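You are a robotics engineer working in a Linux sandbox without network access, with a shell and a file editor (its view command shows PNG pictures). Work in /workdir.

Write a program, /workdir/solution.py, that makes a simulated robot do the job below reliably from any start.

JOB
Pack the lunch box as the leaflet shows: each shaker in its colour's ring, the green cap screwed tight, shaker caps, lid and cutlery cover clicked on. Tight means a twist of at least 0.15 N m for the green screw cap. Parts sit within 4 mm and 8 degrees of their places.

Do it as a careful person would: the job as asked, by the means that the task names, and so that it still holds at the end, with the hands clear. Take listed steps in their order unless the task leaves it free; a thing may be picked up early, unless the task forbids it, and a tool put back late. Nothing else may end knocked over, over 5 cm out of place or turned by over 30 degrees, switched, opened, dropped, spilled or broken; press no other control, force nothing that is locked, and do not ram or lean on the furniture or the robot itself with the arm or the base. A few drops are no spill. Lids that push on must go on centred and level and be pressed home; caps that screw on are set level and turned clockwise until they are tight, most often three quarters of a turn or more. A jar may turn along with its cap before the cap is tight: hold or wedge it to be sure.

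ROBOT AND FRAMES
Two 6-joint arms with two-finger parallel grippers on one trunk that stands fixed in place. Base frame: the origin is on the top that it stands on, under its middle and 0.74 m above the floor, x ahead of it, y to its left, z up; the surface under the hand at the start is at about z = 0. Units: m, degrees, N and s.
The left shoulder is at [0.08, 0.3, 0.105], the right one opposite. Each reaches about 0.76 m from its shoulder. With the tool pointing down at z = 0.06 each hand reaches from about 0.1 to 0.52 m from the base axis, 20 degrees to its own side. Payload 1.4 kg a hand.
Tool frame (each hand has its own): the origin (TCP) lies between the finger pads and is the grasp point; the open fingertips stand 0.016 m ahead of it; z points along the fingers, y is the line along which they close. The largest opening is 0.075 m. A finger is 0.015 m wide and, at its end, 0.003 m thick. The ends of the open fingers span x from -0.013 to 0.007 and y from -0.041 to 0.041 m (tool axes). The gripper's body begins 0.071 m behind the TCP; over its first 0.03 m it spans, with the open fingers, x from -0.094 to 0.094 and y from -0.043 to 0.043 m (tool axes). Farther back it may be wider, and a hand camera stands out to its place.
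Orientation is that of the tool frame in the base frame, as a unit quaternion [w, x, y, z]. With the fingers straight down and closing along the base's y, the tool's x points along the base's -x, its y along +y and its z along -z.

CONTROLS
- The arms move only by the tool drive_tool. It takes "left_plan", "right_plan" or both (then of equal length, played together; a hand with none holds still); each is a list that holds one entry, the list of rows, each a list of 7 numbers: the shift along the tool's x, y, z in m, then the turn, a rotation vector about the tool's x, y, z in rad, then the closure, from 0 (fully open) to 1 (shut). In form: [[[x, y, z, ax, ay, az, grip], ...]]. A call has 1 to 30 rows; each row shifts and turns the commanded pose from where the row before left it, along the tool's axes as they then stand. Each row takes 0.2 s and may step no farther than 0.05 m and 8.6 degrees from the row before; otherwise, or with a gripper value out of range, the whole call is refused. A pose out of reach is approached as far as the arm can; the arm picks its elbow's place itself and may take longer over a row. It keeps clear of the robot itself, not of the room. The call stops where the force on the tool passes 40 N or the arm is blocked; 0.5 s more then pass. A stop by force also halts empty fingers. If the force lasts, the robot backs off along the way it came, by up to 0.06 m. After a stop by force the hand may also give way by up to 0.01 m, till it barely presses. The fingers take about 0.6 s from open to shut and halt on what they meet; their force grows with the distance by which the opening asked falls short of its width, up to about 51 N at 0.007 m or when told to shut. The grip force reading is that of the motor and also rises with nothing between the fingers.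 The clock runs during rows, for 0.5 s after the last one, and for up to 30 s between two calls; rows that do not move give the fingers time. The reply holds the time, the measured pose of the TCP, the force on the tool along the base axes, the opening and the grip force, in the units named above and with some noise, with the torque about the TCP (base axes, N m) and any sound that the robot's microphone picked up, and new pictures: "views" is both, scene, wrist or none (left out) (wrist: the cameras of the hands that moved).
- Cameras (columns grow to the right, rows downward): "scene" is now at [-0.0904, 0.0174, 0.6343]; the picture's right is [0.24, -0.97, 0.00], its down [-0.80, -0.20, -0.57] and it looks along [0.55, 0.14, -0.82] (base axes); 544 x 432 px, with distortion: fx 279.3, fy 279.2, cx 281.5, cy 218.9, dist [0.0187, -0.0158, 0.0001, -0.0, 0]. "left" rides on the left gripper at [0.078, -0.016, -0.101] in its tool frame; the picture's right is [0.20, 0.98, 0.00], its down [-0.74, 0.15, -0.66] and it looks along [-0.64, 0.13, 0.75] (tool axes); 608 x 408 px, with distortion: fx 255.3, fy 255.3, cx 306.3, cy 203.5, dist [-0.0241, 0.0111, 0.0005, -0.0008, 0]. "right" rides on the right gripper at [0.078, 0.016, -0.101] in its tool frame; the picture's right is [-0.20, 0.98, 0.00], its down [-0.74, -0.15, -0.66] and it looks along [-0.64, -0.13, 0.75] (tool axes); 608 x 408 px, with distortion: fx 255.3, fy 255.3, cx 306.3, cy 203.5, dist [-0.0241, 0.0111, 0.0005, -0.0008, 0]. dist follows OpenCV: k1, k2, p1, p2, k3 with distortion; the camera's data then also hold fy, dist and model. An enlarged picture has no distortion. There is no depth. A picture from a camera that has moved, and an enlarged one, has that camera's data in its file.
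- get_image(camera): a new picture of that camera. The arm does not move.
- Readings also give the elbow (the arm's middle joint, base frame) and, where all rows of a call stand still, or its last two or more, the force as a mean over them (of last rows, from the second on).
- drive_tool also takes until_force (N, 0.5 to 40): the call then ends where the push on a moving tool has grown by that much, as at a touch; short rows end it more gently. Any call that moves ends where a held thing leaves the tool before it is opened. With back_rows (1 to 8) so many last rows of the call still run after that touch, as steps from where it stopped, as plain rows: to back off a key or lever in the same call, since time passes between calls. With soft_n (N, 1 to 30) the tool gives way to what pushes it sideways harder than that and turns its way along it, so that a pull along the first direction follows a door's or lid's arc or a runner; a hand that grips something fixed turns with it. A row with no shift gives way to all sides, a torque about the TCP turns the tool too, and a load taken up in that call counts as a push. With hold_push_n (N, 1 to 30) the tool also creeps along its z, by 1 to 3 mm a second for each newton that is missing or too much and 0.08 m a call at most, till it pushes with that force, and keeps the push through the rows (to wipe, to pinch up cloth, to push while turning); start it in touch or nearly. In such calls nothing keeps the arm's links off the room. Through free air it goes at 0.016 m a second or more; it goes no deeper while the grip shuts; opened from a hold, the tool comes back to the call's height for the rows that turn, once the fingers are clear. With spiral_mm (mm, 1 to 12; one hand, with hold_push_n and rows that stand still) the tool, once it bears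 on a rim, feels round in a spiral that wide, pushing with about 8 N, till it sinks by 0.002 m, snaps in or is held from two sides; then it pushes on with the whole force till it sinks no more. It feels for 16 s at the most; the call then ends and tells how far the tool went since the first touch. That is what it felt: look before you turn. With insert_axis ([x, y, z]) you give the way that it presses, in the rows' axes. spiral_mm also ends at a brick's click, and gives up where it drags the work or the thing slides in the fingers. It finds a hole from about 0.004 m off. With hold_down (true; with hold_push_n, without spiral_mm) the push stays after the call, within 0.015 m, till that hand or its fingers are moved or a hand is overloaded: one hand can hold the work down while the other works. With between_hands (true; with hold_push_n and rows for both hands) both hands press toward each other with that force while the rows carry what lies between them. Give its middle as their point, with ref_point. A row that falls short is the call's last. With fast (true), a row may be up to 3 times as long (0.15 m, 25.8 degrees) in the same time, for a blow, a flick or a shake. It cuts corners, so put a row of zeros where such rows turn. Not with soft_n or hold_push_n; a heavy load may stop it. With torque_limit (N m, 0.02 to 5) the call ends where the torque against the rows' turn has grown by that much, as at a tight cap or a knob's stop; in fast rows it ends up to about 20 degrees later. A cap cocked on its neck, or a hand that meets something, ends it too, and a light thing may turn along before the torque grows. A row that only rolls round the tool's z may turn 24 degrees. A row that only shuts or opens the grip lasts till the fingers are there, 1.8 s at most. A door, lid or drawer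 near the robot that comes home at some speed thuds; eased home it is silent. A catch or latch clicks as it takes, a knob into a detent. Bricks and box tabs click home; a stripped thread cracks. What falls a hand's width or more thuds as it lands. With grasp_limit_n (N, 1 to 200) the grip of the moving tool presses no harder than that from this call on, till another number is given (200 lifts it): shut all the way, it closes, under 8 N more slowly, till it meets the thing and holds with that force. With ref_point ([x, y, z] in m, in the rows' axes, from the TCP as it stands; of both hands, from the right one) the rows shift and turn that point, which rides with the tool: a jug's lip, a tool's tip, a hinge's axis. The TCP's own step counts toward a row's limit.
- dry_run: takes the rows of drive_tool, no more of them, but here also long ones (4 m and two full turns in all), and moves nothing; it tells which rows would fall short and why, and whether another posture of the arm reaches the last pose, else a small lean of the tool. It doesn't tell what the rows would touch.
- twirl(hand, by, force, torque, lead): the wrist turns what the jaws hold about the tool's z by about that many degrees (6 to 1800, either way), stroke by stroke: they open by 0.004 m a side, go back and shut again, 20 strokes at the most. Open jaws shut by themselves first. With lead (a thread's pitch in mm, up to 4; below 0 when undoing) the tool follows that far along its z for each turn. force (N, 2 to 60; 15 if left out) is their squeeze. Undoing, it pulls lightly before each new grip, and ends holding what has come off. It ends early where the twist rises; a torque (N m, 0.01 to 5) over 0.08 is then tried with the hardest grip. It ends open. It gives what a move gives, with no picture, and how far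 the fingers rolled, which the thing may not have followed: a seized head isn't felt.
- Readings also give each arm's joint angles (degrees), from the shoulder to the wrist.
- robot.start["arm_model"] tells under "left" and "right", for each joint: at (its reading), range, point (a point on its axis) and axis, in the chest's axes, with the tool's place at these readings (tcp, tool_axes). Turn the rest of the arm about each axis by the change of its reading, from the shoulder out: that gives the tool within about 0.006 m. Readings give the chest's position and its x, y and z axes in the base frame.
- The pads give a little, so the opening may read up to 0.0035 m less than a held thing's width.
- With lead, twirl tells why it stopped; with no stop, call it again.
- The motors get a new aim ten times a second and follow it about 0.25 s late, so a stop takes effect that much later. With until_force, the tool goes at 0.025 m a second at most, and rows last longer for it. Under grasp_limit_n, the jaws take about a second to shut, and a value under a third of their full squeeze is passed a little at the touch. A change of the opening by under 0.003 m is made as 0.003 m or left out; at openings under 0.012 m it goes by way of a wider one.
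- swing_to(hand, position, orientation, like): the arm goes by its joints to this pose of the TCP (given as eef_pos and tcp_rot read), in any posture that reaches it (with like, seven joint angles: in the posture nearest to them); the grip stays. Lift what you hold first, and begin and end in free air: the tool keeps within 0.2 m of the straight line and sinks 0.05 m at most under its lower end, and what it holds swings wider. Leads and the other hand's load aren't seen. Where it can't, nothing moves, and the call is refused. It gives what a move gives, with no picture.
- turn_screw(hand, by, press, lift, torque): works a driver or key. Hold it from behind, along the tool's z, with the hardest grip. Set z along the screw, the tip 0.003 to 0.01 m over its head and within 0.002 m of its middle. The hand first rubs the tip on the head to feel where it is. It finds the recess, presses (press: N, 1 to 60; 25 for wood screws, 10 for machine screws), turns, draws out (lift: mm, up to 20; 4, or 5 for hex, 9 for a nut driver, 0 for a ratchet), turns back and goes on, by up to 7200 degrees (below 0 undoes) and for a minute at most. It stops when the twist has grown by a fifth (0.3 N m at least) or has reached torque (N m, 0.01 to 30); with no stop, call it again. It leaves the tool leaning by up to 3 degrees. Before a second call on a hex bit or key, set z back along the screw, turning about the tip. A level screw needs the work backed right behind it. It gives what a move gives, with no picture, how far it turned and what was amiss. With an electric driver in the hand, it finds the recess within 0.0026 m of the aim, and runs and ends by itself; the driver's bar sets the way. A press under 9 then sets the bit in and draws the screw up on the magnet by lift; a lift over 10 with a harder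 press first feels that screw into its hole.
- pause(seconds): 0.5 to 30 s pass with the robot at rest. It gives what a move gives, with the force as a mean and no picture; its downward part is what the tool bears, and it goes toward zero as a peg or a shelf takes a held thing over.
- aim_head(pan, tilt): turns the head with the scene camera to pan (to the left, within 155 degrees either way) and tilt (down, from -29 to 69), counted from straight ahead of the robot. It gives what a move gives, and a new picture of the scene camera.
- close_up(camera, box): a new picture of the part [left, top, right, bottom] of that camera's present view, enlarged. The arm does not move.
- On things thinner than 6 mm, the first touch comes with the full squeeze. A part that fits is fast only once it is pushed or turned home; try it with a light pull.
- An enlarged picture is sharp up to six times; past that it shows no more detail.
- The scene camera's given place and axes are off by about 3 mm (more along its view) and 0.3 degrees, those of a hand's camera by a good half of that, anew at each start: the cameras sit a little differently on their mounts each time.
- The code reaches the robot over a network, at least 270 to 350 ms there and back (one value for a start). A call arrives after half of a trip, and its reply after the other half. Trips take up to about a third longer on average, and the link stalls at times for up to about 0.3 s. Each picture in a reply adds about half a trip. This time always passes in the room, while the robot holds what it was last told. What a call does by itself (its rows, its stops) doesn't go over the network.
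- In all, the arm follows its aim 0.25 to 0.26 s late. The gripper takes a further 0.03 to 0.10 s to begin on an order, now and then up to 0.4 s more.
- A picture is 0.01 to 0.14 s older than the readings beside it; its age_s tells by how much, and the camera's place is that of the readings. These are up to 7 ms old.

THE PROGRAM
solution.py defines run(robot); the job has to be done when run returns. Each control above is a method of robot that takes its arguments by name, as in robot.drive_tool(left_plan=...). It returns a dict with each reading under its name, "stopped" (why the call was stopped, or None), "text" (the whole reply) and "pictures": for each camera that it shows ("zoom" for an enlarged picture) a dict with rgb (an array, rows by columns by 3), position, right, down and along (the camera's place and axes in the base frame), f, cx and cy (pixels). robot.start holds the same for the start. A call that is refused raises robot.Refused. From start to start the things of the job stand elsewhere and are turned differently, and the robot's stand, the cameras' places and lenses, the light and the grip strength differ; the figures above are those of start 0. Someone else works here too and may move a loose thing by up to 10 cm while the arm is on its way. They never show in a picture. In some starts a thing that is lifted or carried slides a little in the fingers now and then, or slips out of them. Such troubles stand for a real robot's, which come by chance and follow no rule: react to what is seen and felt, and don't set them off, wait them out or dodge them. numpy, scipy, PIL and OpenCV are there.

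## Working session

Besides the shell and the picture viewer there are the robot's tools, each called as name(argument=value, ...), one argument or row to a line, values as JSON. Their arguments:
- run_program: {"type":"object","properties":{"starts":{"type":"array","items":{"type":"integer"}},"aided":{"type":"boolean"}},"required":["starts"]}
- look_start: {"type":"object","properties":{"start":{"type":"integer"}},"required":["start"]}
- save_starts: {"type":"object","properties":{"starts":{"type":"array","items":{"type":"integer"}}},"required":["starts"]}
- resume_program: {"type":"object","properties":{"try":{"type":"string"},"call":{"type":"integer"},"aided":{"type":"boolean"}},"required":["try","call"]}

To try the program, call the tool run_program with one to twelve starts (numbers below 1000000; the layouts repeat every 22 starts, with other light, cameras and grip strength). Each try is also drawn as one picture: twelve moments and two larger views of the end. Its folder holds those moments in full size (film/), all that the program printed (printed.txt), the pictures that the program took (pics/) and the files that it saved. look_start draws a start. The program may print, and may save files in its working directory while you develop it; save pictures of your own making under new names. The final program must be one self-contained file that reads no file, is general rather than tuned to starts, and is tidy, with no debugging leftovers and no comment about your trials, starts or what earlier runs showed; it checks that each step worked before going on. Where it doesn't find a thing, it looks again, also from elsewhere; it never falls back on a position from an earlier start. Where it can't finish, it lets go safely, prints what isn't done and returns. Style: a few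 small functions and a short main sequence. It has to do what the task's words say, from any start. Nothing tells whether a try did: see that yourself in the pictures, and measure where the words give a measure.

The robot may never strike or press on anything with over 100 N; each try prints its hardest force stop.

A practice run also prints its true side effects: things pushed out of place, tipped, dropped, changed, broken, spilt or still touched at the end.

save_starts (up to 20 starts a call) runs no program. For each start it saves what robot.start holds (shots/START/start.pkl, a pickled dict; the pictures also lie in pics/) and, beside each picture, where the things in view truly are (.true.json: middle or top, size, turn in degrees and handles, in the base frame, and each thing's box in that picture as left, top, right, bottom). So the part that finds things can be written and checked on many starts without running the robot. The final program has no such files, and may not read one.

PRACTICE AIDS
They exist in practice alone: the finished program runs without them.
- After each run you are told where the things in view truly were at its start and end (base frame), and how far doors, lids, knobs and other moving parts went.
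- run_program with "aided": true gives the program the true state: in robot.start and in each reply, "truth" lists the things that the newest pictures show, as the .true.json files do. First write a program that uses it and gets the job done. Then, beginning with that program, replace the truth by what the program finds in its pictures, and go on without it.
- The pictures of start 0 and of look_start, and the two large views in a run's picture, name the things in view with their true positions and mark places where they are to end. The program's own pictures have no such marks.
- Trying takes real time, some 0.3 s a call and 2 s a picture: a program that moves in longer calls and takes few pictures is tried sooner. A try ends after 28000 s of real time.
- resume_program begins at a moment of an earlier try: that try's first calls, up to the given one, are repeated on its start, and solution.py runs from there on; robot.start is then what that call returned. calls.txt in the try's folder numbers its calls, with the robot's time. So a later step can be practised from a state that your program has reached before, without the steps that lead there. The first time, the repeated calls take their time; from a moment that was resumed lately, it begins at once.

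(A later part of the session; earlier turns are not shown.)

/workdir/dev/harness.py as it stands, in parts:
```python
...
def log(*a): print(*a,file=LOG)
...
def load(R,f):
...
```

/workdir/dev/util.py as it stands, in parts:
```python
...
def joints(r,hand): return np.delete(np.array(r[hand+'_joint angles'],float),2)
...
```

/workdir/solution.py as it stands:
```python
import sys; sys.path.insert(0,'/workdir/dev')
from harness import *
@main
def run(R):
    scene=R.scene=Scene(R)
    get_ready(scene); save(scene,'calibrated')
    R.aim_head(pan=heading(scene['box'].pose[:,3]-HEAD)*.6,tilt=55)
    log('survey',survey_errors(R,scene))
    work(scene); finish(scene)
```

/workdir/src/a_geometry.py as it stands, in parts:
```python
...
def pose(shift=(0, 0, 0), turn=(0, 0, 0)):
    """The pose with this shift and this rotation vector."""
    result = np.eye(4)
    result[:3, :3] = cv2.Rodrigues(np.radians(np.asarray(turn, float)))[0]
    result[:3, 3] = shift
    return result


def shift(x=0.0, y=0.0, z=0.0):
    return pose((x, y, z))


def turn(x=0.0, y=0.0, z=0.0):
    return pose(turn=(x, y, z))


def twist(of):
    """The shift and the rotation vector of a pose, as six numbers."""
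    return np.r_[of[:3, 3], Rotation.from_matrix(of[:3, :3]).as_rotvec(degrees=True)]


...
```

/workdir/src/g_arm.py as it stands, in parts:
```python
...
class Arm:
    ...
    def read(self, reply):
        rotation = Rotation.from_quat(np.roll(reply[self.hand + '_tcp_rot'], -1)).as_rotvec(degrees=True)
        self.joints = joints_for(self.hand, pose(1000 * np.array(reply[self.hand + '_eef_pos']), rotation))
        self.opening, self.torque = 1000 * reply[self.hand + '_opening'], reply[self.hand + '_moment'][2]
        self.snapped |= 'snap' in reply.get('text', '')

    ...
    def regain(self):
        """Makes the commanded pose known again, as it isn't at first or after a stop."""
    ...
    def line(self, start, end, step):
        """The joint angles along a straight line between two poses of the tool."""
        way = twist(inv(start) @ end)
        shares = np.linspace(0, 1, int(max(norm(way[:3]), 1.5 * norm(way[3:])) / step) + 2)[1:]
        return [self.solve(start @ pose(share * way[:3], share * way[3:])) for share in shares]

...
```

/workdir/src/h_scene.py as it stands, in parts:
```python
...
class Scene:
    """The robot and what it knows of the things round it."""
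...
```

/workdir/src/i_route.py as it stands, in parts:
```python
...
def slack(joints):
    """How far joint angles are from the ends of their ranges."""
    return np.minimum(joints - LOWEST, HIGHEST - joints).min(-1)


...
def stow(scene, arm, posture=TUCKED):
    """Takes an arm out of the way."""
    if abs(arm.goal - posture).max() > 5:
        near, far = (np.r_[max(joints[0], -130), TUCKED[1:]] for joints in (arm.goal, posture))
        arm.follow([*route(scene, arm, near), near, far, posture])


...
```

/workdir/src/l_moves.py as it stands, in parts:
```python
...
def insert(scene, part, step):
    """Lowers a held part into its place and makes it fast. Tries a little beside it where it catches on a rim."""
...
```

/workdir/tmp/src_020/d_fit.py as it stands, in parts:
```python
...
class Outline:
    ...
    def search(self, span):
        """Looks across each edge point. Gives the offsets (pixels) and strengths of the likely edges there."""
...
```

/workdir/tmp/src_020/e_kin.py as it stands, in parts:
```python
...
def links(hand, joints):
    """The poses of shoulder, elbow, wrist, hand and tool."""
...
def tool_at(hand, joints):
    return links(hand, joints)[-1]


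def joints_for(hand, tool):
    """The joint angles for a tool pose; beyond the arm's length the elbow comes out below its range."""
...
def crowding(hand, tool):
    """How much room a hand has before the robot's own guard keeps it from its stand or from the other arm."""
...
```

```bash
cd /workdir; nproc; free -g | head -2; for s in 3 4 16 0 13 14; do python3 tmp/dry.py $s > tmp/d_$s.txt 2>&1 & done; wait; for s in 3 4 16 0 13 14; do cut -c1-900 tmp/d_$s.txt; done; cat tmp/self2.py | head -50
```

```text
2
               total        used        free      shared  buff/cache   available
Mem:               3           0           3           0           0           3
3 [ 213.  467. -167.] 80s 406 calls !!room [-12. -24.   0.  -0.   0. -30.] [60.  0.] left 0 | longD 1 l12.0 | shortD 1 l12.0 | F1 4 l12.0 | F2 4 l0.0 | ice pack 4 l0.0 | T1 1 l0.0 | T2 1 l0.0 | T3 10 l-11.87* | T3 1 l0.0 | pepper 11 l35.0 | salt 0 l0.0 | pot 2 l0.0 | black cap 1 l0.0 | white cap 0 l0.0 | green cap 8 l-24.0 | lid 1 l0.0 | spoon 40 l34.86* | spoon 19 l0.0 | fork 25 l-12.0 | cover 9 l45.0
4 [ 322. -128.  -89.] 88s 348 calls | longD 1 r0.0 | shortD 1 r0.0 | F1 4 r12.0 | F2 4 r0.0 | ice pack 4 r0.0 | T1 1 r0.0 | T2 4 r-12.0 | T3 1 r0.0 | pepper 2 r0.0 | salt 0 r0.0 | pot 3 r0.0 | black cap inf NoneNone !!TROUBLE there is no way to bring the black cap to its place FAILED | white cap 1 r-12.0 | green cap 3 r0.0 | lid 3 l24.0 | spoon 22 l24.0 | fork 22 l24.0 | cover 3 l24.0
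16 [209. 519. -90.] 81s 312 calls ?pepper shaker ?salt shaker | longD 0 l0.0 | shortD 1 l0.0 | F1 4 l12.0 | F2 4 l0.0 | ice pack 4 l0.0 | T1 1 l0.0 | T2 4 l24.0 | T3 15 l0.0 | pot 4 l0.0 !!TROUBLE no hand can get at the place of the black cap FAILED !!TROUBLE no hand can get at the place of the white cap FAILED | green cap 15 l-35.0* | green cap 1 l0.0 | lid 3 l24.0 | spoon 22 l24.0 | fork 19 l12.0 !!draw 5.5422188081993875 [-60.  70.  29.  26.  93. -87.] [362. 942.  54.] [ -47. -100.] | cover 10 l45.0
0 [308. 248. -97.] 56s 352 calls ?frittata 2 | longD 1 l0.0 | shortD 1 l0.0 | F1 4 l0.0 | ice pack 11 l35.0 | T1 6 r24.0 | T2 11 r35.0 | T3 3 l0.0 | pepper 2 l0.0 | salt 3 l-12.0 | pot 10 r35.0 | black cap 3 r24.0 | white cap 0 l0.0 | green cap 1 l0.0 | lid 0 l0.0 | spoon 19 l0.0 | fork 18 l0.0 | cover 9 l45.0
13 [203. 458. -94.] 67s 403 calls !!room [-48. -36.   0.  -0.   0.  50.] [66.  0.] left 0 | longD 2 l0.0 | shortD 1 l0.0 | F1 4 l12.0 | F2 4 l0.0 | ice pack 18 l24.14* | ice pack 4 l0.0 | T1 1 l0.0 | T2 1 l0.0 | T3 15 l0.0 | pepper 2 l0.0 | salt 0 l0.0 | pot 2 l0.0 | black cap 2 l-12.0 | white cap 0 l0.0 | green cap 1 l0.0 | lid 1 l-12.0 | spoon 22 l24.0 | fork 19 l12.0 !!draw 5.75 [-46.  54.  56.  24.  93. -87.] [476. 805.  55.] [-99. -47.] | cover 10 l45.0
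14 [ 248.  390. -170.] 62s 378 calls !!room [-24. -12.   0.   0.   0. -60.] [83.  0.] left 0 | longD 1 l0.0 | shortD 1 l0.0 | F1 8 l-12.0 | F2 5 l12.0 | ice pack 4 l0.0 | T1 1 l0.0 | T2 1 l0.0 | T3 8 l35.0 | pepper 9 l24.0 | salt 0 l0.0 | pot 4 l0.0 | black cap 1 l0.0 | white cap 0 l0.0 | green cap 1 l0.0 | lid 1 l0.0 | spoon 19 l12.0 | fork 19 l12.0 | cover 10 l45.0
exec(open('tmp/self.py').read().split("r=np.hypot")[0])
B=np.array(B); keep=T[:,1,3]>60; T=T[keep]; B=B[keep]
cA=lambda T,p: T[:,:3,:3]@p+T[:,:3,3]
def gap(p):
    out=[]
    for q in p[3:].reshape(-1,5):
        P=cA(T,q[:3])-(60,300,0)
        out.append(np.sqrt(P[:,0]**2+P[:,1]**2+np.maximum(P[:,2]-p[0],0)**2)-q[3])
        out.append(np.sqrt(P[:,0]**2+np.maximum(abs(P[:,1])-p[1],0)**2+np.maximum(P[:,2]-p[2],0)**2)-q[4])
    return np.array(out).T
rng=np.random.default_rng(0)
for K in (2,3):
    best=None
    for t in range(14):
        p0=np.r_[rng.uniform(40,150),65,20,np.ravel([np.r_[rng.uniform((-100,-50,-130),(90,50,10)),90,70] for k in range(K)])]
        f=least_squares(lambda p:np.r_[gap(p).min(1),(p-p0)/40],p0,loss='soft_l1',f_scale=5,max_nfev=40)
        if best is None or f.cost<best.cost: best=f
    g=gap(best.x); print(K,best.x[:3].round(),best.x[3:].reshape(-1,5).round().tolist(),np.bincount(g.argmin(1)),np.percentile(g.min(1),[0,5,25,50,75,95,100]).round())
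for i in np.argsort(-g.min(1))[:5]: print(g[i].min().round(),B[i].round())
```

```bash
cd /workdir; cat tmp/self.py | head -30; ls runs | head -60 | tr '\n' ' '; grep -l dry_run runs/*/calls.txt | head
```

```text
import sys; sys.path.insert(0,'/workdir/dev')
from lib import *
import re
B=[];F=[];why={}
for s in (1,5):
    for path,t in pickle.load(open('runs/015_start%d/dry.pkl'%s,'rb')):
        m=re.search(r'\(row (\d+): ([^;]*); short by ([\d.]+)',t)
        if not m: F.append(path[-1]); continue
        k=int(m[1])-1; why[m[2]]=why.get(m[2],0)+1
        if k<9 or 'body' not in m[2]: continue
        sh=min(float(m[3])*100,1.5); B.append(path[k]+(path[k-1]-path[k])*sh)
print(why,len(B),len(F))
T=np.array([tool_at('left',j) for j in B]); TF=np.array([tool_at('left',j) for j in F])
r=np.hypot(T[:,0,3]-60,T[:,1,3]-300); print('tcp radius pct',np.percentile(r,[0,10,50,90,100]))
def gap(p,T):
    h=p[0]; S=p[1:].reshape(-1,4); P=S[:,:3]@T[:,:3,:3].transpose(0,2,1)+T[:,None,:3,3]
    d=np.sqrt((P[...,0]-60)**2+(P[...,1]-300)**2+np.maximum(P[...,2]-h,0)**2)-S[:,3]
    return d.min(1)
for init in ([(0,0,0,80),(-90,0,-72,80),(89,-16,-116,80)],[(0,0,0,80),(-90,0,-72,80),(89,-16,-116,80),(-44,0,-160,100)],[(0,0,0,80),(-90,0,-72,80),(89,-16,-116,80),(-44,0,-160,100),(-44,40,-80,80),(-44,-40,-80,80)]):
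    p0=np.r_[140,np.ravel(init)]
    f=least_squares(lambda p:np.r_[gap(p,T),np.minimum(gap(p,TF),0),(p-p0)/30],p0,loss='soft_l1',f_scale=3)
    g=gap(f.x,T); print(f.x[0].round(),f.x[1:].reshape(-1,4).round().tolist(),np.percentile(g,[0,5,25,50,75,95,100]).round())
for i in np.argsort(-g)[:10]: print(g[i].round(),B[i].round(),T[i,:3,3].round())
print('----')
def feats(p,T):
    P=carried_all(T,p); return P-(60,300,0)
carried_all=lambda T,p: T[:,:3,:3]@p+T[:,:3,3]
keep=T[:,1,3]>60; T=T[keep]
def gap2(p,T):
    P=feats(p[:3],T); a=np.sqrt(P[:,0]**2+P[:,1]**2+np.maximum(P[:,2]-p[3],0)**2)-p[4]
002_start1 003_start0 004_start0 005_start0 006_start0 007_start0 007_start4 007_start8 008_start1 008_start12 008_start13 008_start14 008_start16 008_start18 008_start2 008_start3 008_start5 008_start6 008_start7 008_start9 009_start0 009_start4 009_start8 010_start8 011_start8 012_start0 012_start1 012_start16 012_start2 012_start4 013_start1 014_start1 014_start5 014_start9 015_start1 015_start5 016_start9 017_start9 018_start1 018_start18 018_start7 018_start9 019_start0 019_start1 019_start18 019_start7 020_start0 020_start13 020_start16 020_start2 020_start3 020_start4 021_start22 021_start24 021_start26 021_start27 021_start35 021_start38 runs/015_start1/calls.txt
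runs/015_start5/calls.txt
```

```bash
cd /workdir; ls runs/015_start1; cat runs/015_start1/solution.py 2>/dev/null | head -50; python3 - <<'E'
import pickle
D=pickle.load(open('/workdir/runs/015_start1/dry.pkl','rb')); print(len(D))
for p,t in D[:3]+D[50:52]: print(len(p),t[:700]); print()
E
```

```text
calls.txt
dry.pkl
film
film.png
fits
log.pkl
log.txt
pics
printed.txt
solution.py
import sys; sys.path.insert(0,'/workdir/dev')
from harness import *
import re
@main
def run(R):
    scene=Scene(R); L,Rt=scene.arms
    stow(scene,Rt); L.regain()
    start=tool_at('left',L.aim); rng=np.random.default_rng(int(os.getcwd().split('start')[-1]) if 'start' in os.getcwd() else 0); out=[]
    def rows(path,hand,t0):
        T=[t0]+[tool_at(hand,j) for j in path]; S=[twist(inv(a)@b) for a,b in zip(T,T[1:])]
        return [[*s[:3]/1000,*np.radians(s[3:]),0.5] for s in S]
    n=0
    while n<150:
        az=rng.uniform(-110,110); z=rng.uniform(15,110); tilt=rng.uniform(-25,35); sway=rng.uniform(-25,25); roll=rng.uniform(-115,115)
        f=lambda r: pose((60,300,0),(0,0,az))@shift(r,0,z)@turn(y=-tilt)@turn(x=sway)@turn(z=roll)@DOWN
        J=[joints_for('left',f(r)) for r in np.arange(330,0,-10)]
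        ok=np.cumprod([slack(j)>0 for j in J]).astype(bool); J=[j for j,o in zip(J,ok) if o]
        if len(J)<12: continue
        J=J[-22:]
        path=list(np.linspace(L.aim,J[0],9)[1:-1])+J
        r=R.dry_run(left_plan=[rows(path,'left',start)]); n+=1
        out.append((path,r['text']))
        if n<6: log(len(path),r['text'][:700])
    pickle.dump(out,open('dry.pkl','wb'))
150
29 left hand would fall short: row 25, 26, 27, 28, 29 (row 25: the arm would meet the robot's body; short by 0.004 m and 0.0 degrees; no clear posture reaches the last pose from here)

29 left hand would fall short: row 20, 21, 22, 23, 24, 25, 26, 27, 28, 29 (row 20: the arm would meet the robot's body; short by 0.009 m and 0.0 degrees; no clear posture reaches the last pose from here)

29 left hand would fall short: row 19, 20, 21, 22, 23, 24, 25, 26, 27, 28, 29 (row 19: the arm would meet the robot's body; short by 0.01 m and 0.0 degrees; no clear posture reaches the last pose from here)

29 left hand would fall short: row 8, 9, 10, 11, 12, 13, 14, 15, 16, 17, 18, 19, 20, 21, 22, 23, 24, 25, 26, 27, 28, 29 (row 8: the arm would meet the robot's body; short by 0.023 m and 7.0 degrees; no clear posture reaches the last pose from here)

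29 left hand would fall short: row 10, 11, 12, 13, 14, 15, 16, 17, 18, 19, 20, 21, 22, 23, 24, 25, 26, 27, 28, 29 (row 10: the arm would meet the robot's body; short by 0.012 m and 0.0 degrees; no clear posture reaches the last pose from here)
```

```bash
cd /workdir; cp solution.py dev/wrapper.py; cat > solution.py <<'E'
import sys; sys.path.insert(0,'/workdir/dev')
from harness import *
import re
@main
def run(R):
    R.cap=5000
    scene=Scene(R); L,Rt=scene.arms; st=int(re.findall(r'\d+',os.getcwd())[-1]) if 'start' in os.getcwd() else int(abs(1e4*R.start['left_eef_pos'][0]))
    stow(scene,Rt); L.regain()
    rng=np.random.default_rng(st); out=[]
    def rows(path,hand,t0):
        T=[t0]+[tool_at(hand,j) for j in path]; S=[twist(inv(a)@b) for a,b in zip(T,T[1:])]
        return [[*s[:3]/1000,*np.radians(s[3:]),0.5] for s in S]
    start=tool_at('left',L.aim)
    for mode,count in (('foot',120),('mast',220),('tucked',90),('parked',90)):
        if mode=='parked': stow(scene,Rt,PARKED)
        n=0
        while n<count:
            z=rng.uniform(12,60) if rng.random()<.5 else rng.uniform(60,200); sway=rng.uniform(-20,20)*(rng.random()<.5); roll=rng.uniform(-115,115)
            g=lambda az,r,z,tilt: joints_for('left',pose((60,300,0),(0,0,az))@shift(r,0,z)@turn(y=-tilt)@turn(x=sway)@turn(z=roll)@DOWN)
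            if mode=='foot':
                az=rng.uniform(-80,140); tilt=rng.uniform(-55,20); J=[g(az,r,z,tilt) for r in np.arange(250,0,-10)]
            elif mode=='mast':
                tilt=rng.uniform(-50,45); r=rng.uniform(100,420)
                J=[g(az,r,z,tilt) for az in np.arange(-50,-171,-np.degrees(14/max(r-3*tilt,200)))]
                if rng.random()<.3 and r<250: J=[g(az,r,z,tilt) for az in np.arange(-40,-171,-6)]
            else:
                tilt=rng.uniform(0,55); r=rng.uniform(400,660); J=[g(az,r,z,tilt) for az in np.arange(-52,-110,-np.degrees(15/r))]
            ok=np.cumprod([slack(j)>0 for j in J]).astype(bool); J=[j for j,o in zip(J,ok) if o][:24]
            if len(J)<12 or crowding('left',tool_at('left',J[0]))<0: continue
            path=list(np.linspace(L.aim,J[0],7)[1:-1])+J
            try: r=R.dry_run(left_plan=[rows(path,'left',start)])
            except R.Refused as e: log('refused',e); n+=1; continue
            n+=1; out.append((mode,path,r['text'],Rt.joints.copy()))
        pickle.dump(out,open('dry.pkl','wb')); log(mode,len(out),time.time())
E
```

```text
(no output)
```

run_program(
  starts=[1,5,9],
  aided=true,
)

```text
start 1: the program ran to its end; ended at 211 s after 524 calls; force stops 0; side effects: none; picture: runs/022_start1/film.png
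truly, at the start (base frame, m): lunch box middle [0.306, 0.266, 0.021], turned -87.0 degrees; long divider middle [0.487, 0.261, 0.024], turned -100.0 degrees; short divider middle [0.443, 0.268, 0.024], turned -100.0 degrees; ice pack middle [0.302, -0.003, 0.018], turned -110.0 degrees; frittata square middle [0.251, 0.101, 0.015], turned 41.0 degrees; frittata square middle [0.355, -0.144, 0.015], turned -114.0 degrees; orange tomato middle [0.418, 0.142, 0.012], turned -32.0 degrees; orange tomato middle [0.484, 0.101, 0.018], turned -19.0 degrees; orange tomato middle [0.375, -0.027, 0.018], turned -167.0 degrees; dressing pot middle [0.086, 0.125, 0.022], turned 34.0 degrees; salt shaker middle [0.285, -0.127, 0.022], turned 106.0 degrees; pepper shaker middle [0.183, 0.112, 0.022], turned -82.0 degrees; travel fork middle [0.411, 0.468, 0.016], turned -91.0 degrees; travel spoon middle [0.464, 0.467, 0.016], turned -91.0 degrees; green screw cap middle [0.135, -0.139, 0.008], turned 99.0 degrees; white shaker cap middle [0.539, -0.104, 0.006], turned -162.0 degrees
truly, at the end (base frame, m): lunch box middle [0.306, 0.266, 0.021], turned -87.0 degrees; long divider middle [0.487, 0.261, 0.024], turned -100.0 degrees; short divider middle [0.443, 0.268, 0.024], turned -100.0 degrees; ice pack middle [0.302, -0.003, 0.018], turned -110.0 degrees; frittata square middle [0.251, 0.101, 0.015], turned 41.0 degrees; frittata square middle [0.355, -0.144, 0.015], turned -114.0 degrees; orange tomato middle [0.418, 0.142, 0.012], turned -32.0 degrees; orange tomato middle [0.484, 0.101, 0.018], turned -19.0 degrees; orange tomato middle [0.375, -0.027, 0.018], turned -167.0 degrees; dressing pot middle [0.086, 0.125, 0.022], turned 34.0 degrees; salt shaker middle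 [0.285, -0.127, 0.022], turned 106.0 degrees; pepper shaker middle [0.183, 0.112, 0.022], turned -82.0 degrees; travel fork middle [0.411, 0.468, 0.016], turned -91.0 degrees; travel spoon middle [0.464, 0.467, 0.016], turned -91.0 degrees; green screw cap middle [0.135, -0.139, 0.008], turned 99.0 degrees; white shaker cap middle [0.539, -0.104, 0.006], turned -162.0 degrees
calls 524 t 176.4 cpu 14 MB 146

start 5: the program ran to its end; ended at 195 s after 524 calls; force stops 0; side effects: none; picture: runs/022_start5/film.png
truly, at the start (base frame, m): lunch box middle [0.243, 0.207, 0.021], turned 177.0 degrees; long divider middle [0.453, 0.167, 0.024], turned -108.0 degrees; short divider middle [0.411, 0.181, 0.024], turned -108.0 degrees; ice pack middle [0.181, -0.206, 0.018], turned 17.0 degrees; frittata square middle [0.39, -0.093, 0.021], turned -72.0 degrees; frittata square middle [0.28, 0.02, 0.015], turned -88.0 degrees; orange tomato middle [0.331, -0.074, 0.012], turned 92.0 degrees; orange tomato middle [0.322, -0.122, 0.012], turned -72.0 degrees; orange tomato middle [0.105, -0.084, 0.012], turned 172.0 degrees; dressing pot middle [0.35, -0.192, 0.022], turned 160.0 degrees; salt shaker middle [0.226, 0.005, 0.022], turned 175.0 degrees; pepper shaker middle [0.245, -0.049, 0.022], turned -59.0 degrees; travel fork middle [0.352, 0.407, 0.016], turned -122.0 degrees; travel spoon middle [0.396, 0.379, 0.016], turned -122.0 degrees; green screw cap middle [0.356, 0.049, 0.008], turned 171.0 degrees; white shaker cap middle [0.434, -0.218, 0.006], turned 10.0 degrees
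truly, at the end (base frame, m): lunch box middle [0.243, 0.207, 0.021], turned 177.0 degrees; long divider middle [0.453, 0.167, 0.024], turned -108.0 degrees; short divider middle [0.411, 0.181, 0.024], turned -108.0 degrees; ice pack middle [0.181, -0.206, 0.018], turned 17.0 degrees; frittata square middle [0.39, -0.093, 0.021], turned -72.0 degrees; frittata square middle [0.28, 0.02, 0.015], turned -88.0 degrees; orange tomato middle [0.331, -0.074, 0.012], turned 92.0 degrees; orange tomato middle [0.322, -0.122, 0.012], turned -72.0 degrees; orange tomato middle [0.105, -0.084, 0.012], turned 172.0 degrees; dressing pot middle [0.35, -0.192, 0.022], turned 160.0 degrees; salt shaker middle [0.226, 0.005, 0.022], turned 175.0 degrees; pepper shaker middle [0.245, -0.049, 0.022], turned -59.0 degrees; travel fork middle [0.352, 0.407, 0.016], turned -122.0 degrees; travel spoon middle [0.396, 0.379, 0.016], turned -122.0 degrees; green screw cap middle [0.356, 0.049, 0.008], turned 171.0 degrees; white shaker cap middle [0.434, -0.218, 0.006], turned 10.0 degrees
calls 524 t 162.6 cpu 14 MB 146

start 9: the program ran to its end; ended at 198 s after 524 calls; force stops 0; side effects: none; picture: runs/022_start9/film.png
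truly, at the start (base frame, m): lunch box middle [0.302, 0.268, 0.021], turned -90.0 degrees; long divider middle [0.459, 0.253, 0.024], turned -94.0 degrees; short divider middle [0.415, 0.256, 0.024], turned -94.0 degrees; ice pack middle [0.126, -0.133, 0.018], turned 95.0 degrees; frittata square middle [0.306, -0.04, 0.015], turned 69.0 degrees; frittata square middle [0.389, -0.046, 0.021], turned -124.0 degrees; orange tomato middle [0.475, 0.117, 0.012], turned 4.0 degrees; orange tomato middle [0.244, 0.095, 0.012], turned 142.0 degrees; orange tomato middle [0.278, -0.147, 0.012], turned -122.0 degrees; dressing pot middle [0.149, 0.156, 0.022], turned -137.0 degrees; salt shaker middle [0.092, 0.092, 0.022], turned -87.0 degrees; pepper shaker middle [0.619, 0.02, 0.022], turned -162.0 degrees; travel fork middle [0.401, 0.498, 0.016], turned -68.0 degrees; travel spoon middle [0.45, 0.517, 0.016], turned -68.0 degrees; green screw cap middle [0.326, 0.059, 0.008], turned 21.0 degrees; white shaker cap middle [0.1, -0.023, 0.006], turned -53.0 degrees
truly, at the end (base frame, m): lunch box middle [0.302, 0.268, 0.021], turned -90.0 degrees; long divider middle [0.459, 0.253, 0.024], turned -94.0 degrees; short divider middle [0.415, 0.256, 0.024], turned -94.0 degrees; ice pack middle [0.126, -0.133, 0.018], turned 95.0 degrees; frittata square middle [0.306, -0.04, 0.015], turned 69.0 degrees; frittata square middle [0.389, -0.046, 0.021], turned -124.0 degrees; orange tomato middle [0.475, 0.117, 0.012], turned 4.0 degrees; orange tomato middle [0.244, 0.095, 0.012], turned 142.0 degrees; orange tomato middle [0.278, -0.147, 0.012], turned -122.0 degrees; dressing pot middle [0.149, 0.156, 0.022], turned -137.0 degrees; salt shaker middle [0.092,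 0.092, 0.022], turned -87.0 degrees; pepper shaker middle [0.619, 0.02, 0.022], turned -162.0 degrees; travel fork middle [0.401, 0.498, 0.016], turned -68.0 degrees; travel spoon middle [0.45, 0.517, 0.016], turned -68.0 degrees; green screw cap middle [0.326, 0.059, 0.008], turned 21.0 degrees; white shaker cap middle [0.1, -0.023, 0.006], turned -53.0 degrees
calls 524 t 165.8 cpu 13 MB 146
```

```bash
cd /workdir; cp dev/wrapper.py solution.py; cat > tmp/gd.py <<'E'
import sys; sys.path.insert(0,'/workdir/dev')
from lib import *
import re
B=[];F=[];why={}
for f in glob.glob('runs/022_start*/dry.pkl')+glob.glob('runs/015_start*/dry.pkl'):
    for item in pickle.load(open(f,'rb')):
        mode,path,t=item[:3] if len(item)>2 else ('old',*item); lead=5 if len(item)>2 else 7
        m=re.search(r'\(row (\d+): ([^;]*); short by ([\d.]+) m and ([\d.]+)',t)
        if not m: F+=[(mode,j) for j in path[lead::3]+[path[-1]]]; why[mode,'ok']=why.get((mode,'ok'),0)+1; continue
        k=int(m[1])-1; key=(mode,m[2][:45],k>lead); why[key]=why.get(key,0)+1
        if k<=lead or 'meet' not in m[2]: continue
        F+=[(mode,j) for j in path[lead:k-1][::-3]]
        step=norm(tool_at('left',path[k])[:3,3]-tool_at('left',path[k-1])[:3,3])
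        sh=min(1000*float(m[3])/step,1.5); B.append((mode,m[2],path[k]+(path[k-1]-path[k])*sh))
if __name__=='__main__':
    for k in sorted(why,key=str): print(k,why[k])
    for mode in('old','foot','mast','tucked','parked'):
        c=[crowding('left',tool_at('left',j)) for m,w,j in B if m==mode]; f=[crowding('left',tool_at('left',j)) for m,j in F if m==mode]
        print(mode,len(c),np.percentile(c,[0,5,25,50,75,95,100]).round(),'free',np.percentile(f,[0,1,5]).round())
E
python3 tmp/gd.py
```

```text
('foot', "the arm would meet the robot's body", True) 327
('foot', 'ok') 33
('mast', "the arm would meet the robot's body", False) 7
('mast', "the arm would meet the robot's body", True) 533
('mast', 'ok') 113
('mast', 'the arm would meet the other arm', True) 7
('old', "the arm would meet the robot's body", False) 31
('old', "the arm would meet the robot's body", True) 265
('old', 'ok') 4
('parked', "the arm would meet the robot's body", True) 149
('parked', 'ok') 87
('parked', 'the arm would meet the other arm', True) 34
('tucked', "the arm would meet the robot's body", True) 133
('tucked', 'ok') 43
('tucked', 'the arm would meet the other arm', True) 94
old 265 [-58. -26. -16. -12.  -8.  -2.  13.] free [-61. -18.  -9.]
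foot 327 [-44. -27. -17. -11.  -7.   3.  12.] free [-34. -17.  -7.]
mast 540 [-77. -59. -39. -16.  -1.  16.  36.] free [-68. -48. -32.]
tucked 227 [-133. -115. -103.  -85.  -58.  -17.    2.] free [-119. -102.  -83.]
parked 183 [-180. -137. -111.  -80.  -52.  -17.   24.] free [-185. -151. -105.]
```

```bash
cd /workdir; cat > tmp/gd2.py <<'E'
exec(open('tmp/gd.py').read().split("if __name__")[0])
Bb=[(m,j) for m,w,j in B if 'body' in w]
FR=lambda J: np.array([links('left',j)[2:] for j in J])
LB=FR([j for m,j in Bb]); LF=FR([j for m,j in F][::2]); M=np.array([m for m,j in Bb])
def seg(P,a,b):
    t=np.clip((P-a)@(b-a)/((b-a)@(b-a)+1e-9),0,1); return norm(P-a-t[...,None]*(b-a),axis=-1)
def gaps(p,L):
    o=p[:12]; S=p[12:].reshape(-1,4)
    P=np.stack([L[:,fr,:3,:3]@s[:3]+L[:,fr,:3,3] for s,fr in zip(S,FRAMES)],1)
    Q=P.copy(); Q[...,1]=abs(Q[...,1])
    d=[seg(Q,np.array([60,300,0.]),np.array([60,300,o[0]])),
       seg(Q,np.array([60,300-o[1],o[2]]),np.array([60,300+o[1],o[2]]))-o[3],
       seg(P,np.array([o[4],0,o[5]]),np.array([o[6],0,480.]))-o[7],
       seg(Q,np.array([o[8],0,o[9]]),np.array([o[8],o[10],o[9]]))-o[11]]
    return np.stack(d,2)-S[:,3][:,None]
rng=np.random.default_rng(int(sys.argv[1])); best=None
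FRAMES=[2,2,2,2,0]
for t in range(int(sys.argv[2])):
    p0=np.r_[101,68,22,-15,0,20,-125,0,0,0,10,-10, -28,0,-56,130, 94,-20,-95,80, 0,0,0,70, -44,0,-166,100, 0,0,0,100]+rng.normal(0,12,32)*(t>0)
    def res(p): return np.r_[gaps(p,LB).min((1,2)),0.5*np.minimum(gaps(p,LF).min((1,2)),0),(p-p0)/60]
    f=least_squares(res,p0,loss='soft_l1',f_scale=3,max_nfev=40)
    print(round(f.cost),end=' ',flush=True)
    if best is None or f.cost<best.cost: best=f
p=best.x; g=gaps(p,LB); print('\n',p[:12].round(),p[12:].reshape(-1,4).round().tolist())
print(np.bincount(g.reshape(len(g),-1).argmin(1),minlength=4*len(FRAMES)).reshape(-1,4))
for m in set(M): print(m,np.percentile(g.min((1,2))[M==m],[0,1,5,25,50,75,95,99,100]).round())
print('free',np.percentile(gaps(p,LF).min((1,2)),[0,.1,1]).round())
E
python3 tmp/gd2.py 0 6 > tmp/d1.txt & python3 tmp/gd2.py 1 6 > tmp/d2.txt; wait; cat tmp/d1.txt tmp/d2.txt
```

```text
20430 24088 21473 20430 20320 21094 
 [ 115.   70.   35.  -14.   46.  -46. -135.  -40.    3.   38.  -18.  -10.] [[-31.0, 1.0, -70.0, 130.0], [90.0, -20.0, -102.0, 74.0], [-2.0, -34.0, 3.0, 73.0], [30.0, -48.0, -182.0, 59.0], [40.0, 7.0, 28.0, 134.0]]
[[282 207 115 242]
 [137  13  82  27]
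 [ 44 132  18  70]
 [  0   0   3   0]
 [  0   0  35   0]]
old [-29. -16. -13.  -4.   1.   5.  12.  17.  19.]
mast [-28. -20. -13.  -3.   0.   5.  15.  21.  28.]
parked [-40. -37. -31. -11.  -1.   3.  11.  17.  19.]
tucked [-40. -33. -24.  -6.  -1.   2.  10.  18.  21.]
foot [-30. -21. -13.  -3.   2.   6.  16.  23.  31.]
free [-57. -29. -12.]
20430 23861 22749 23692 22143 23229 
 [ 115.   70.   35.  -14.   22.   21. -136.  -40.    3.   38.   -0.  -10.] [[-31.0, 1.0, -70.0, 130.0], [90.0, -20.0, -102.0, 74.0], [-2.0, -34.0, 3.0, 73.0], [-15.0, -2.0, -170.0, 86.0], [40.0, 5.0, 29.0, 133.0]]
[[282 207 118 243]
 [137  13  81  27]
 [ 44 132  18  70]
 [  0   0   0   0]
 [  0   0  35   0]]
parked [-39. -37. -31. -11.  -1.   3.  11.  17.  19.]
old [-30. -16. -13.  -4.   1.   5.  12.  17.  19.]
mast [-28. -20. -13.  -3.   0.   5.  15.  21.  28.]
foot [-31. -21. -13.  -3.   1.   6.  16.  23.  31.]
tucked [-40. -33. -24.  -6.  -1.   2.  12.  20.  25.]
free [-57. -29. -12.]
```

```bash
cd /workdir; cat > tmp/gd3.py <<'E'
exec(open('tmp/gd.py').read().split("if __name__")[0])
Bb=[(m,j) for m,w,j in B if 'body' in w]
L=np.array([links('left',j)[2:] for m,j in Bb]); P=L[:,2,:3,:3]@np.array([-31,0,-70.])+L[:,2,:3,3]
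T=L[:,2,:3,3]; C=L[:,2,:3,:3]@np.array([90,-20,-102.])+L[:,2,:3,3]
ims=[]
for Q in (P,):
    im=np.full((620,1300,3),255,np.uint8)
    for q in Q:
        c=cv2.applyColorMap(np.uint8([[np.clip((q[2]-60)*1.2,0,255)]]),cv2.COLORMAP_JET)[0,0]
        cv2.circle(im,(int((500-q[1])*1.4),int((300-q[0])*1.4)),3,tuple(map(int,c[::-1])),-1)
    for y in(300,0,-300): cv2.drawMarker(im,(int((500-y)*1.4),int((300-(60 if y else 0))*1.4)),(0,0,0))
    ims.append(im)
im=np.full((420,1300,3),255,np.uint8)
for q in P:
    r=np.hypot(q[0]-60,abs(q[1])-300); r0=np.hypot(q[0],q[1])
    if r<190 and r<r0: cv2.circle(im,(int(r*2),int(420-q[2]*1.4)),2,(0,0,255) if q[1]>0 else (255,0,0),-1)
    else: cv2.circle(im,(int(600+r0*2),int(420-q[2]*1.4)),2,(0,120,0) if q[0]>0 else (255,0,255),-1)
for x in range(0,1300,100): cv2.line(im,(x,410),(x,420),(0,0,0))
cv2.imwrite('tmp/a.png',np.vstack(ims+[im])[:,:,::-1])
E
python3 tmp/gd3.py
```

```text
(no output)
```

View /workdir/tmp/a.png

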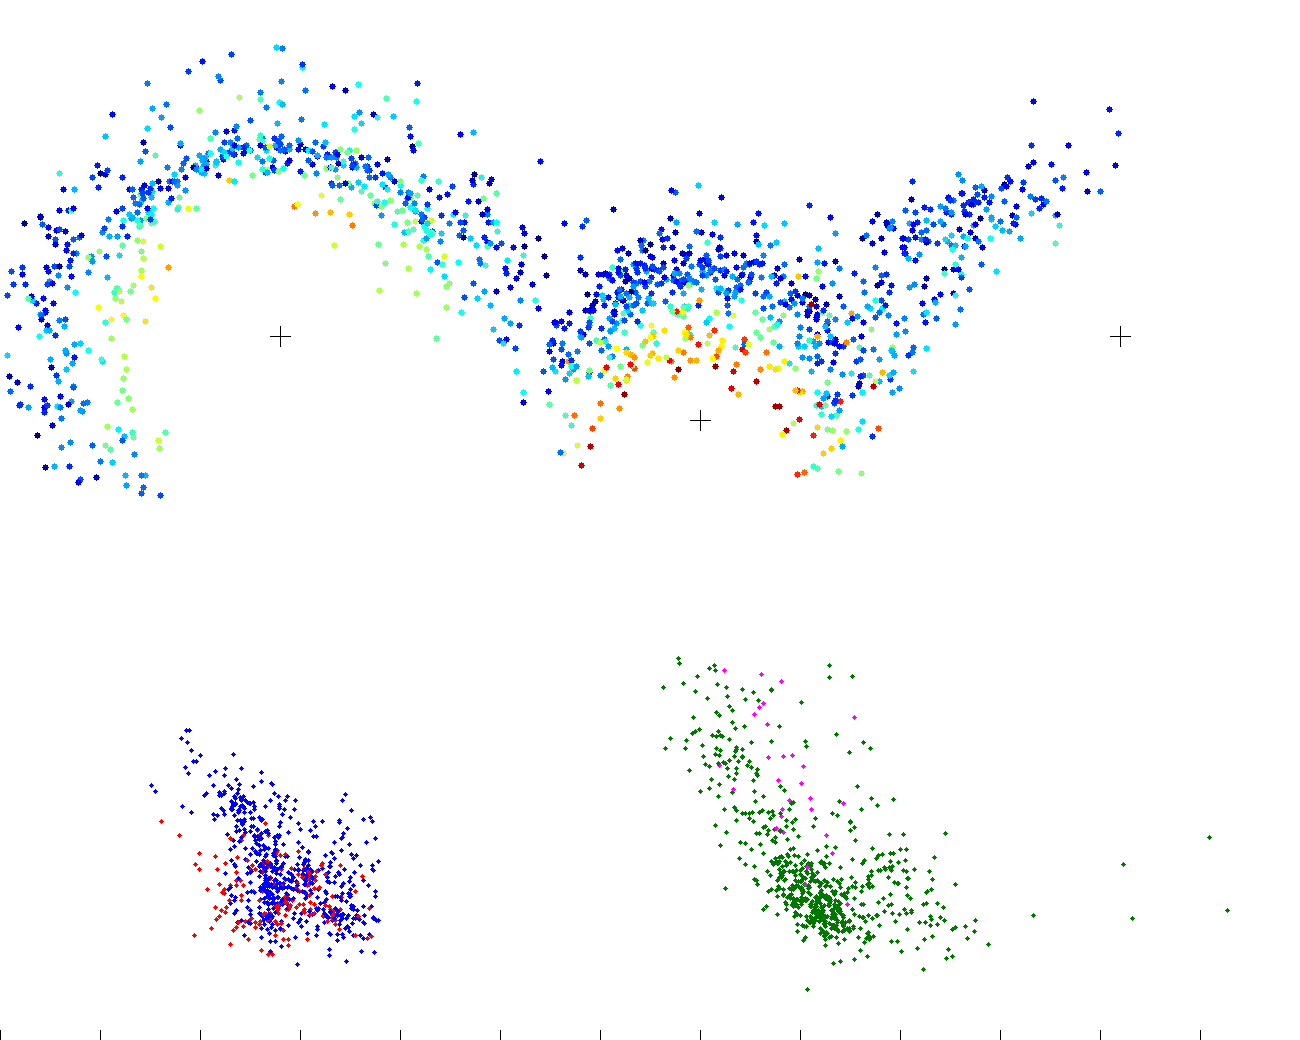

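```bash
cd /workdir; cat > tmp/gd2.py <<'E'
exec(open('tmp/gd.py').read().split("if __name__")[0])
Bb=[(m,j) for m,w,j in B if 'body' in w]
FR=lambda J: np.array([links('left',j)[4] for j in J])
LB=FR([j for m,j in Bb]); LF=FR([j for m,j in F][::5]); M=np.array([m for m,j in Bb])
def seg(P,a,b):
    t=np.clip((P-a)@(b-a)/((b-a)@(b-a)+1e-9),0,1); d=P-a-t[...,None]*(b-a); return np.sqrt((d*d).sum(-1))
W=np.linspace(0,1,4)[:,None]
def gaps(p,L):
    o=p[:12]; S=p[12:].reshape(-1,7)
    pts=np.concatenate([s[:3]*W+s[3:6]*(1-W) for s in S])
    P=pts@L[:,:3,:3].transpose(0,2,1)+L[:,None,:3,3]
    Q=P.copy(); Q[...,1]=abs(Q[...,1])
    d=[seg(Q,np.array([60,300,0.]),np.array([60,300,o[0]])),
       seg(Q,np.array([60,300-o[1],o[2]]),np.array([60,300+o[1],o[2]]))-o[3],
       seg(P,np.array([o[4],0,o[5]]),np.array([o[6],0,480.]))-o[7],
       seg(Q,np.array([o[8],0,o[9]]),np.array([o[8],o[10],o[9]]))-o[11]]
    return np.stack(d,2).reshape(len(L),len(S),4,4).min(2)-S[:,6][:,None]
rng=np.random.default_rng(int(sys.argv[1])); best=None
for t in range(int(sys.argv[2])):
    p0=np.r_[101,68,22,-15,0,20,-125,-30,0,20,10,-10, -44,-40,-80,-44,40,-80,110, 94,-20,-95,40,-10,-110,74, 0,30,0,-30,30,-50,75, 0,-30,0,-30,-30,-50,75, -44,0,-100,-44,0,-220,90]+rng.normal(0,12,47)*(t>0)
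    def res(p): return np.r_[gaps(p,LB).min((1,2)),0.5*np.minimum(gaps(p,LF).min((1,2)),0),(p-p0)/60]
    f=least_squares(res,p0,loss='soft_l1',f_scale=2,max_nfev=40)
    print(round(f.cost),end=' ',flush=True)
    if best is None or f.cost<best.cost: best=f
p=best.x; g=gaps(p,LB); print('\n',p[:12].round(),p[12:].reshape(-1,7).round().tolist())
print(np.bincount(g.reshape(len(g),-1).argmin(1),minlength=20).reshape(-1,4))
for m in set(M): print(m,np.percentile(g.min((1,2))[M==m],[0,1,5,25,50,75,95,99,100]).round())
print('free',np.percentile(gaps(p,LF).min((1,2)),[0,.1,1]).round())
E
python3 tmp/gd2.py 0 5 > tmp/d1.txt & python3 tmp/gd2.py 1 5 > tmp/d2.txt; wait; cat tmp/d1.txt tmp/d2.txt; python3 - <<'E'
import pickle,re,glob,numpy as np
S=[re.search(r'short by ([\d.]+) m and ([\d.]+)',i[2]) for i in pickle.load(open('/workdir/runs/022_start1/dry.pkl','rb')) if i[0]=='foot']
print([(round(1000*float(m[1])),int(float(m[2]))) for m in S if m][:70])
E
```

```text
11041 10152 9690 8583 11224 
 [ 119.   68.   37.  -14.   22.   42. -162.  -36.    5.   30.   -5.  -10.] [[-68.0, -41.0, -62.0, -13.0, 40.0, -77.0, 89.0], [90.0, -21.0, -103.0, 33.0, -6.0, -159.0, 71.0], [-4.0, 37.0, 5.0, 2.0, 49.0, -51.0, 73.0], [-3.0, -35.0, 7.0, 2.0, -56.0, -63.0, 71.0], [-64.0, 38.0, -72.0, -30.0, -23.0, -234.0, 94.0]]
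[[ 86  35 112  78]
 [151  13  99  12]
 [ 74 140  12  22]
 [122 170  59  97]
 [ 22  10  75  18]]
old [-16. -11.  -7.  -3.   0.   4.   9.  18.  24.]
mast [-19. -10.  -6.  -3.   0.   3.   8.  12.  31.]
foot [-20. -14.  -8.  -2.   0.   4.   8.  14.  29.]
tucked [-20. -19. -15.  -5.  -0.   3.   6.   9.  12.]
parked [-29. -29. -24.  -8.  -2.   2.   6.  11.  12.]
free [-37. -30. -11.]
11041 10005 8486 9854 10097 
 [ 119.   68.   38.  -14.   26.   38. -159.  -38.    3.   30.   -1.   -9.] [[-68.0, -45.0, -61.0, -71.0, 47.0, -70.0, 85.0], [90.0, -21.0, -103.0, -51.0, 20.0, -142.0, 72.0], [-4.0, 36.0, 4.0, -0.0, 55.0, -73.0, 73.0], [-3.0, -35.0, 7.0, 2.0, -56.0, -64.0, 71.0], [-65.0, -13.0, -136.0, -14.0, -25.0, -253.0, 86.0]]
[[ 59  44 144  98]
 [150  13  98  14]
 [118 145  15  27]
 [123 170  55 104]
 [  0   0  30   0]]
foot [-21. -14.  -8.  -2.   0.   3.   8.  14.  29.]
tucked [-19. -19. -15.  -5.  -0.   3.   7.  11.  13.]
old [-10.  -9.  -7.  -2.   0.   4.   9.  17.  23.]
mast [-20. -10.  -7.  -3.   0.   3.   7.  11.  30.]
parked [-29. -28. -23.  -8.  -2.   2.   5.  10.  15.]
free [-36. -31. -11.]
[(11, 0), (12, 0), (13, 0), (6, 0), (11, 0), (10, 0), (9, 0), (7, 0), (7, 0), (10, 0), (4, 0), (9, 0), (11, 0), (7, 0), (11, 0), (8, 0), (10, 0), (13, 0), (4, 0), (11, 0), (12, 0), (8, 0), (8, 0), (8, 0), (10, 0), (12, 0), (9, 0), (11, 0), (6, 0), (8, 0), (12, 0), (9, 0), (11, 0), (4, 0), (8, 0), (11, 0), (5, 0), (9, 0), (4, 0), (7, 0), (4, 0), (10, 0), (8, 0), (10, 0), (4, 0), (5, 0), (13, 0), (5, 0), (12, 0), (12, 0), (5, 0), (8, 0), (11, 0), (9, 0), (4, 0), (8, 0), (11, 0), (11, 0), (8, 0), (6, 0), (7, 0), (14, 0), (10, 0), (10, 0), (5, 0), (8, 0), (6, 0), (9, 0), (4, 0), (7, 0)]
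```

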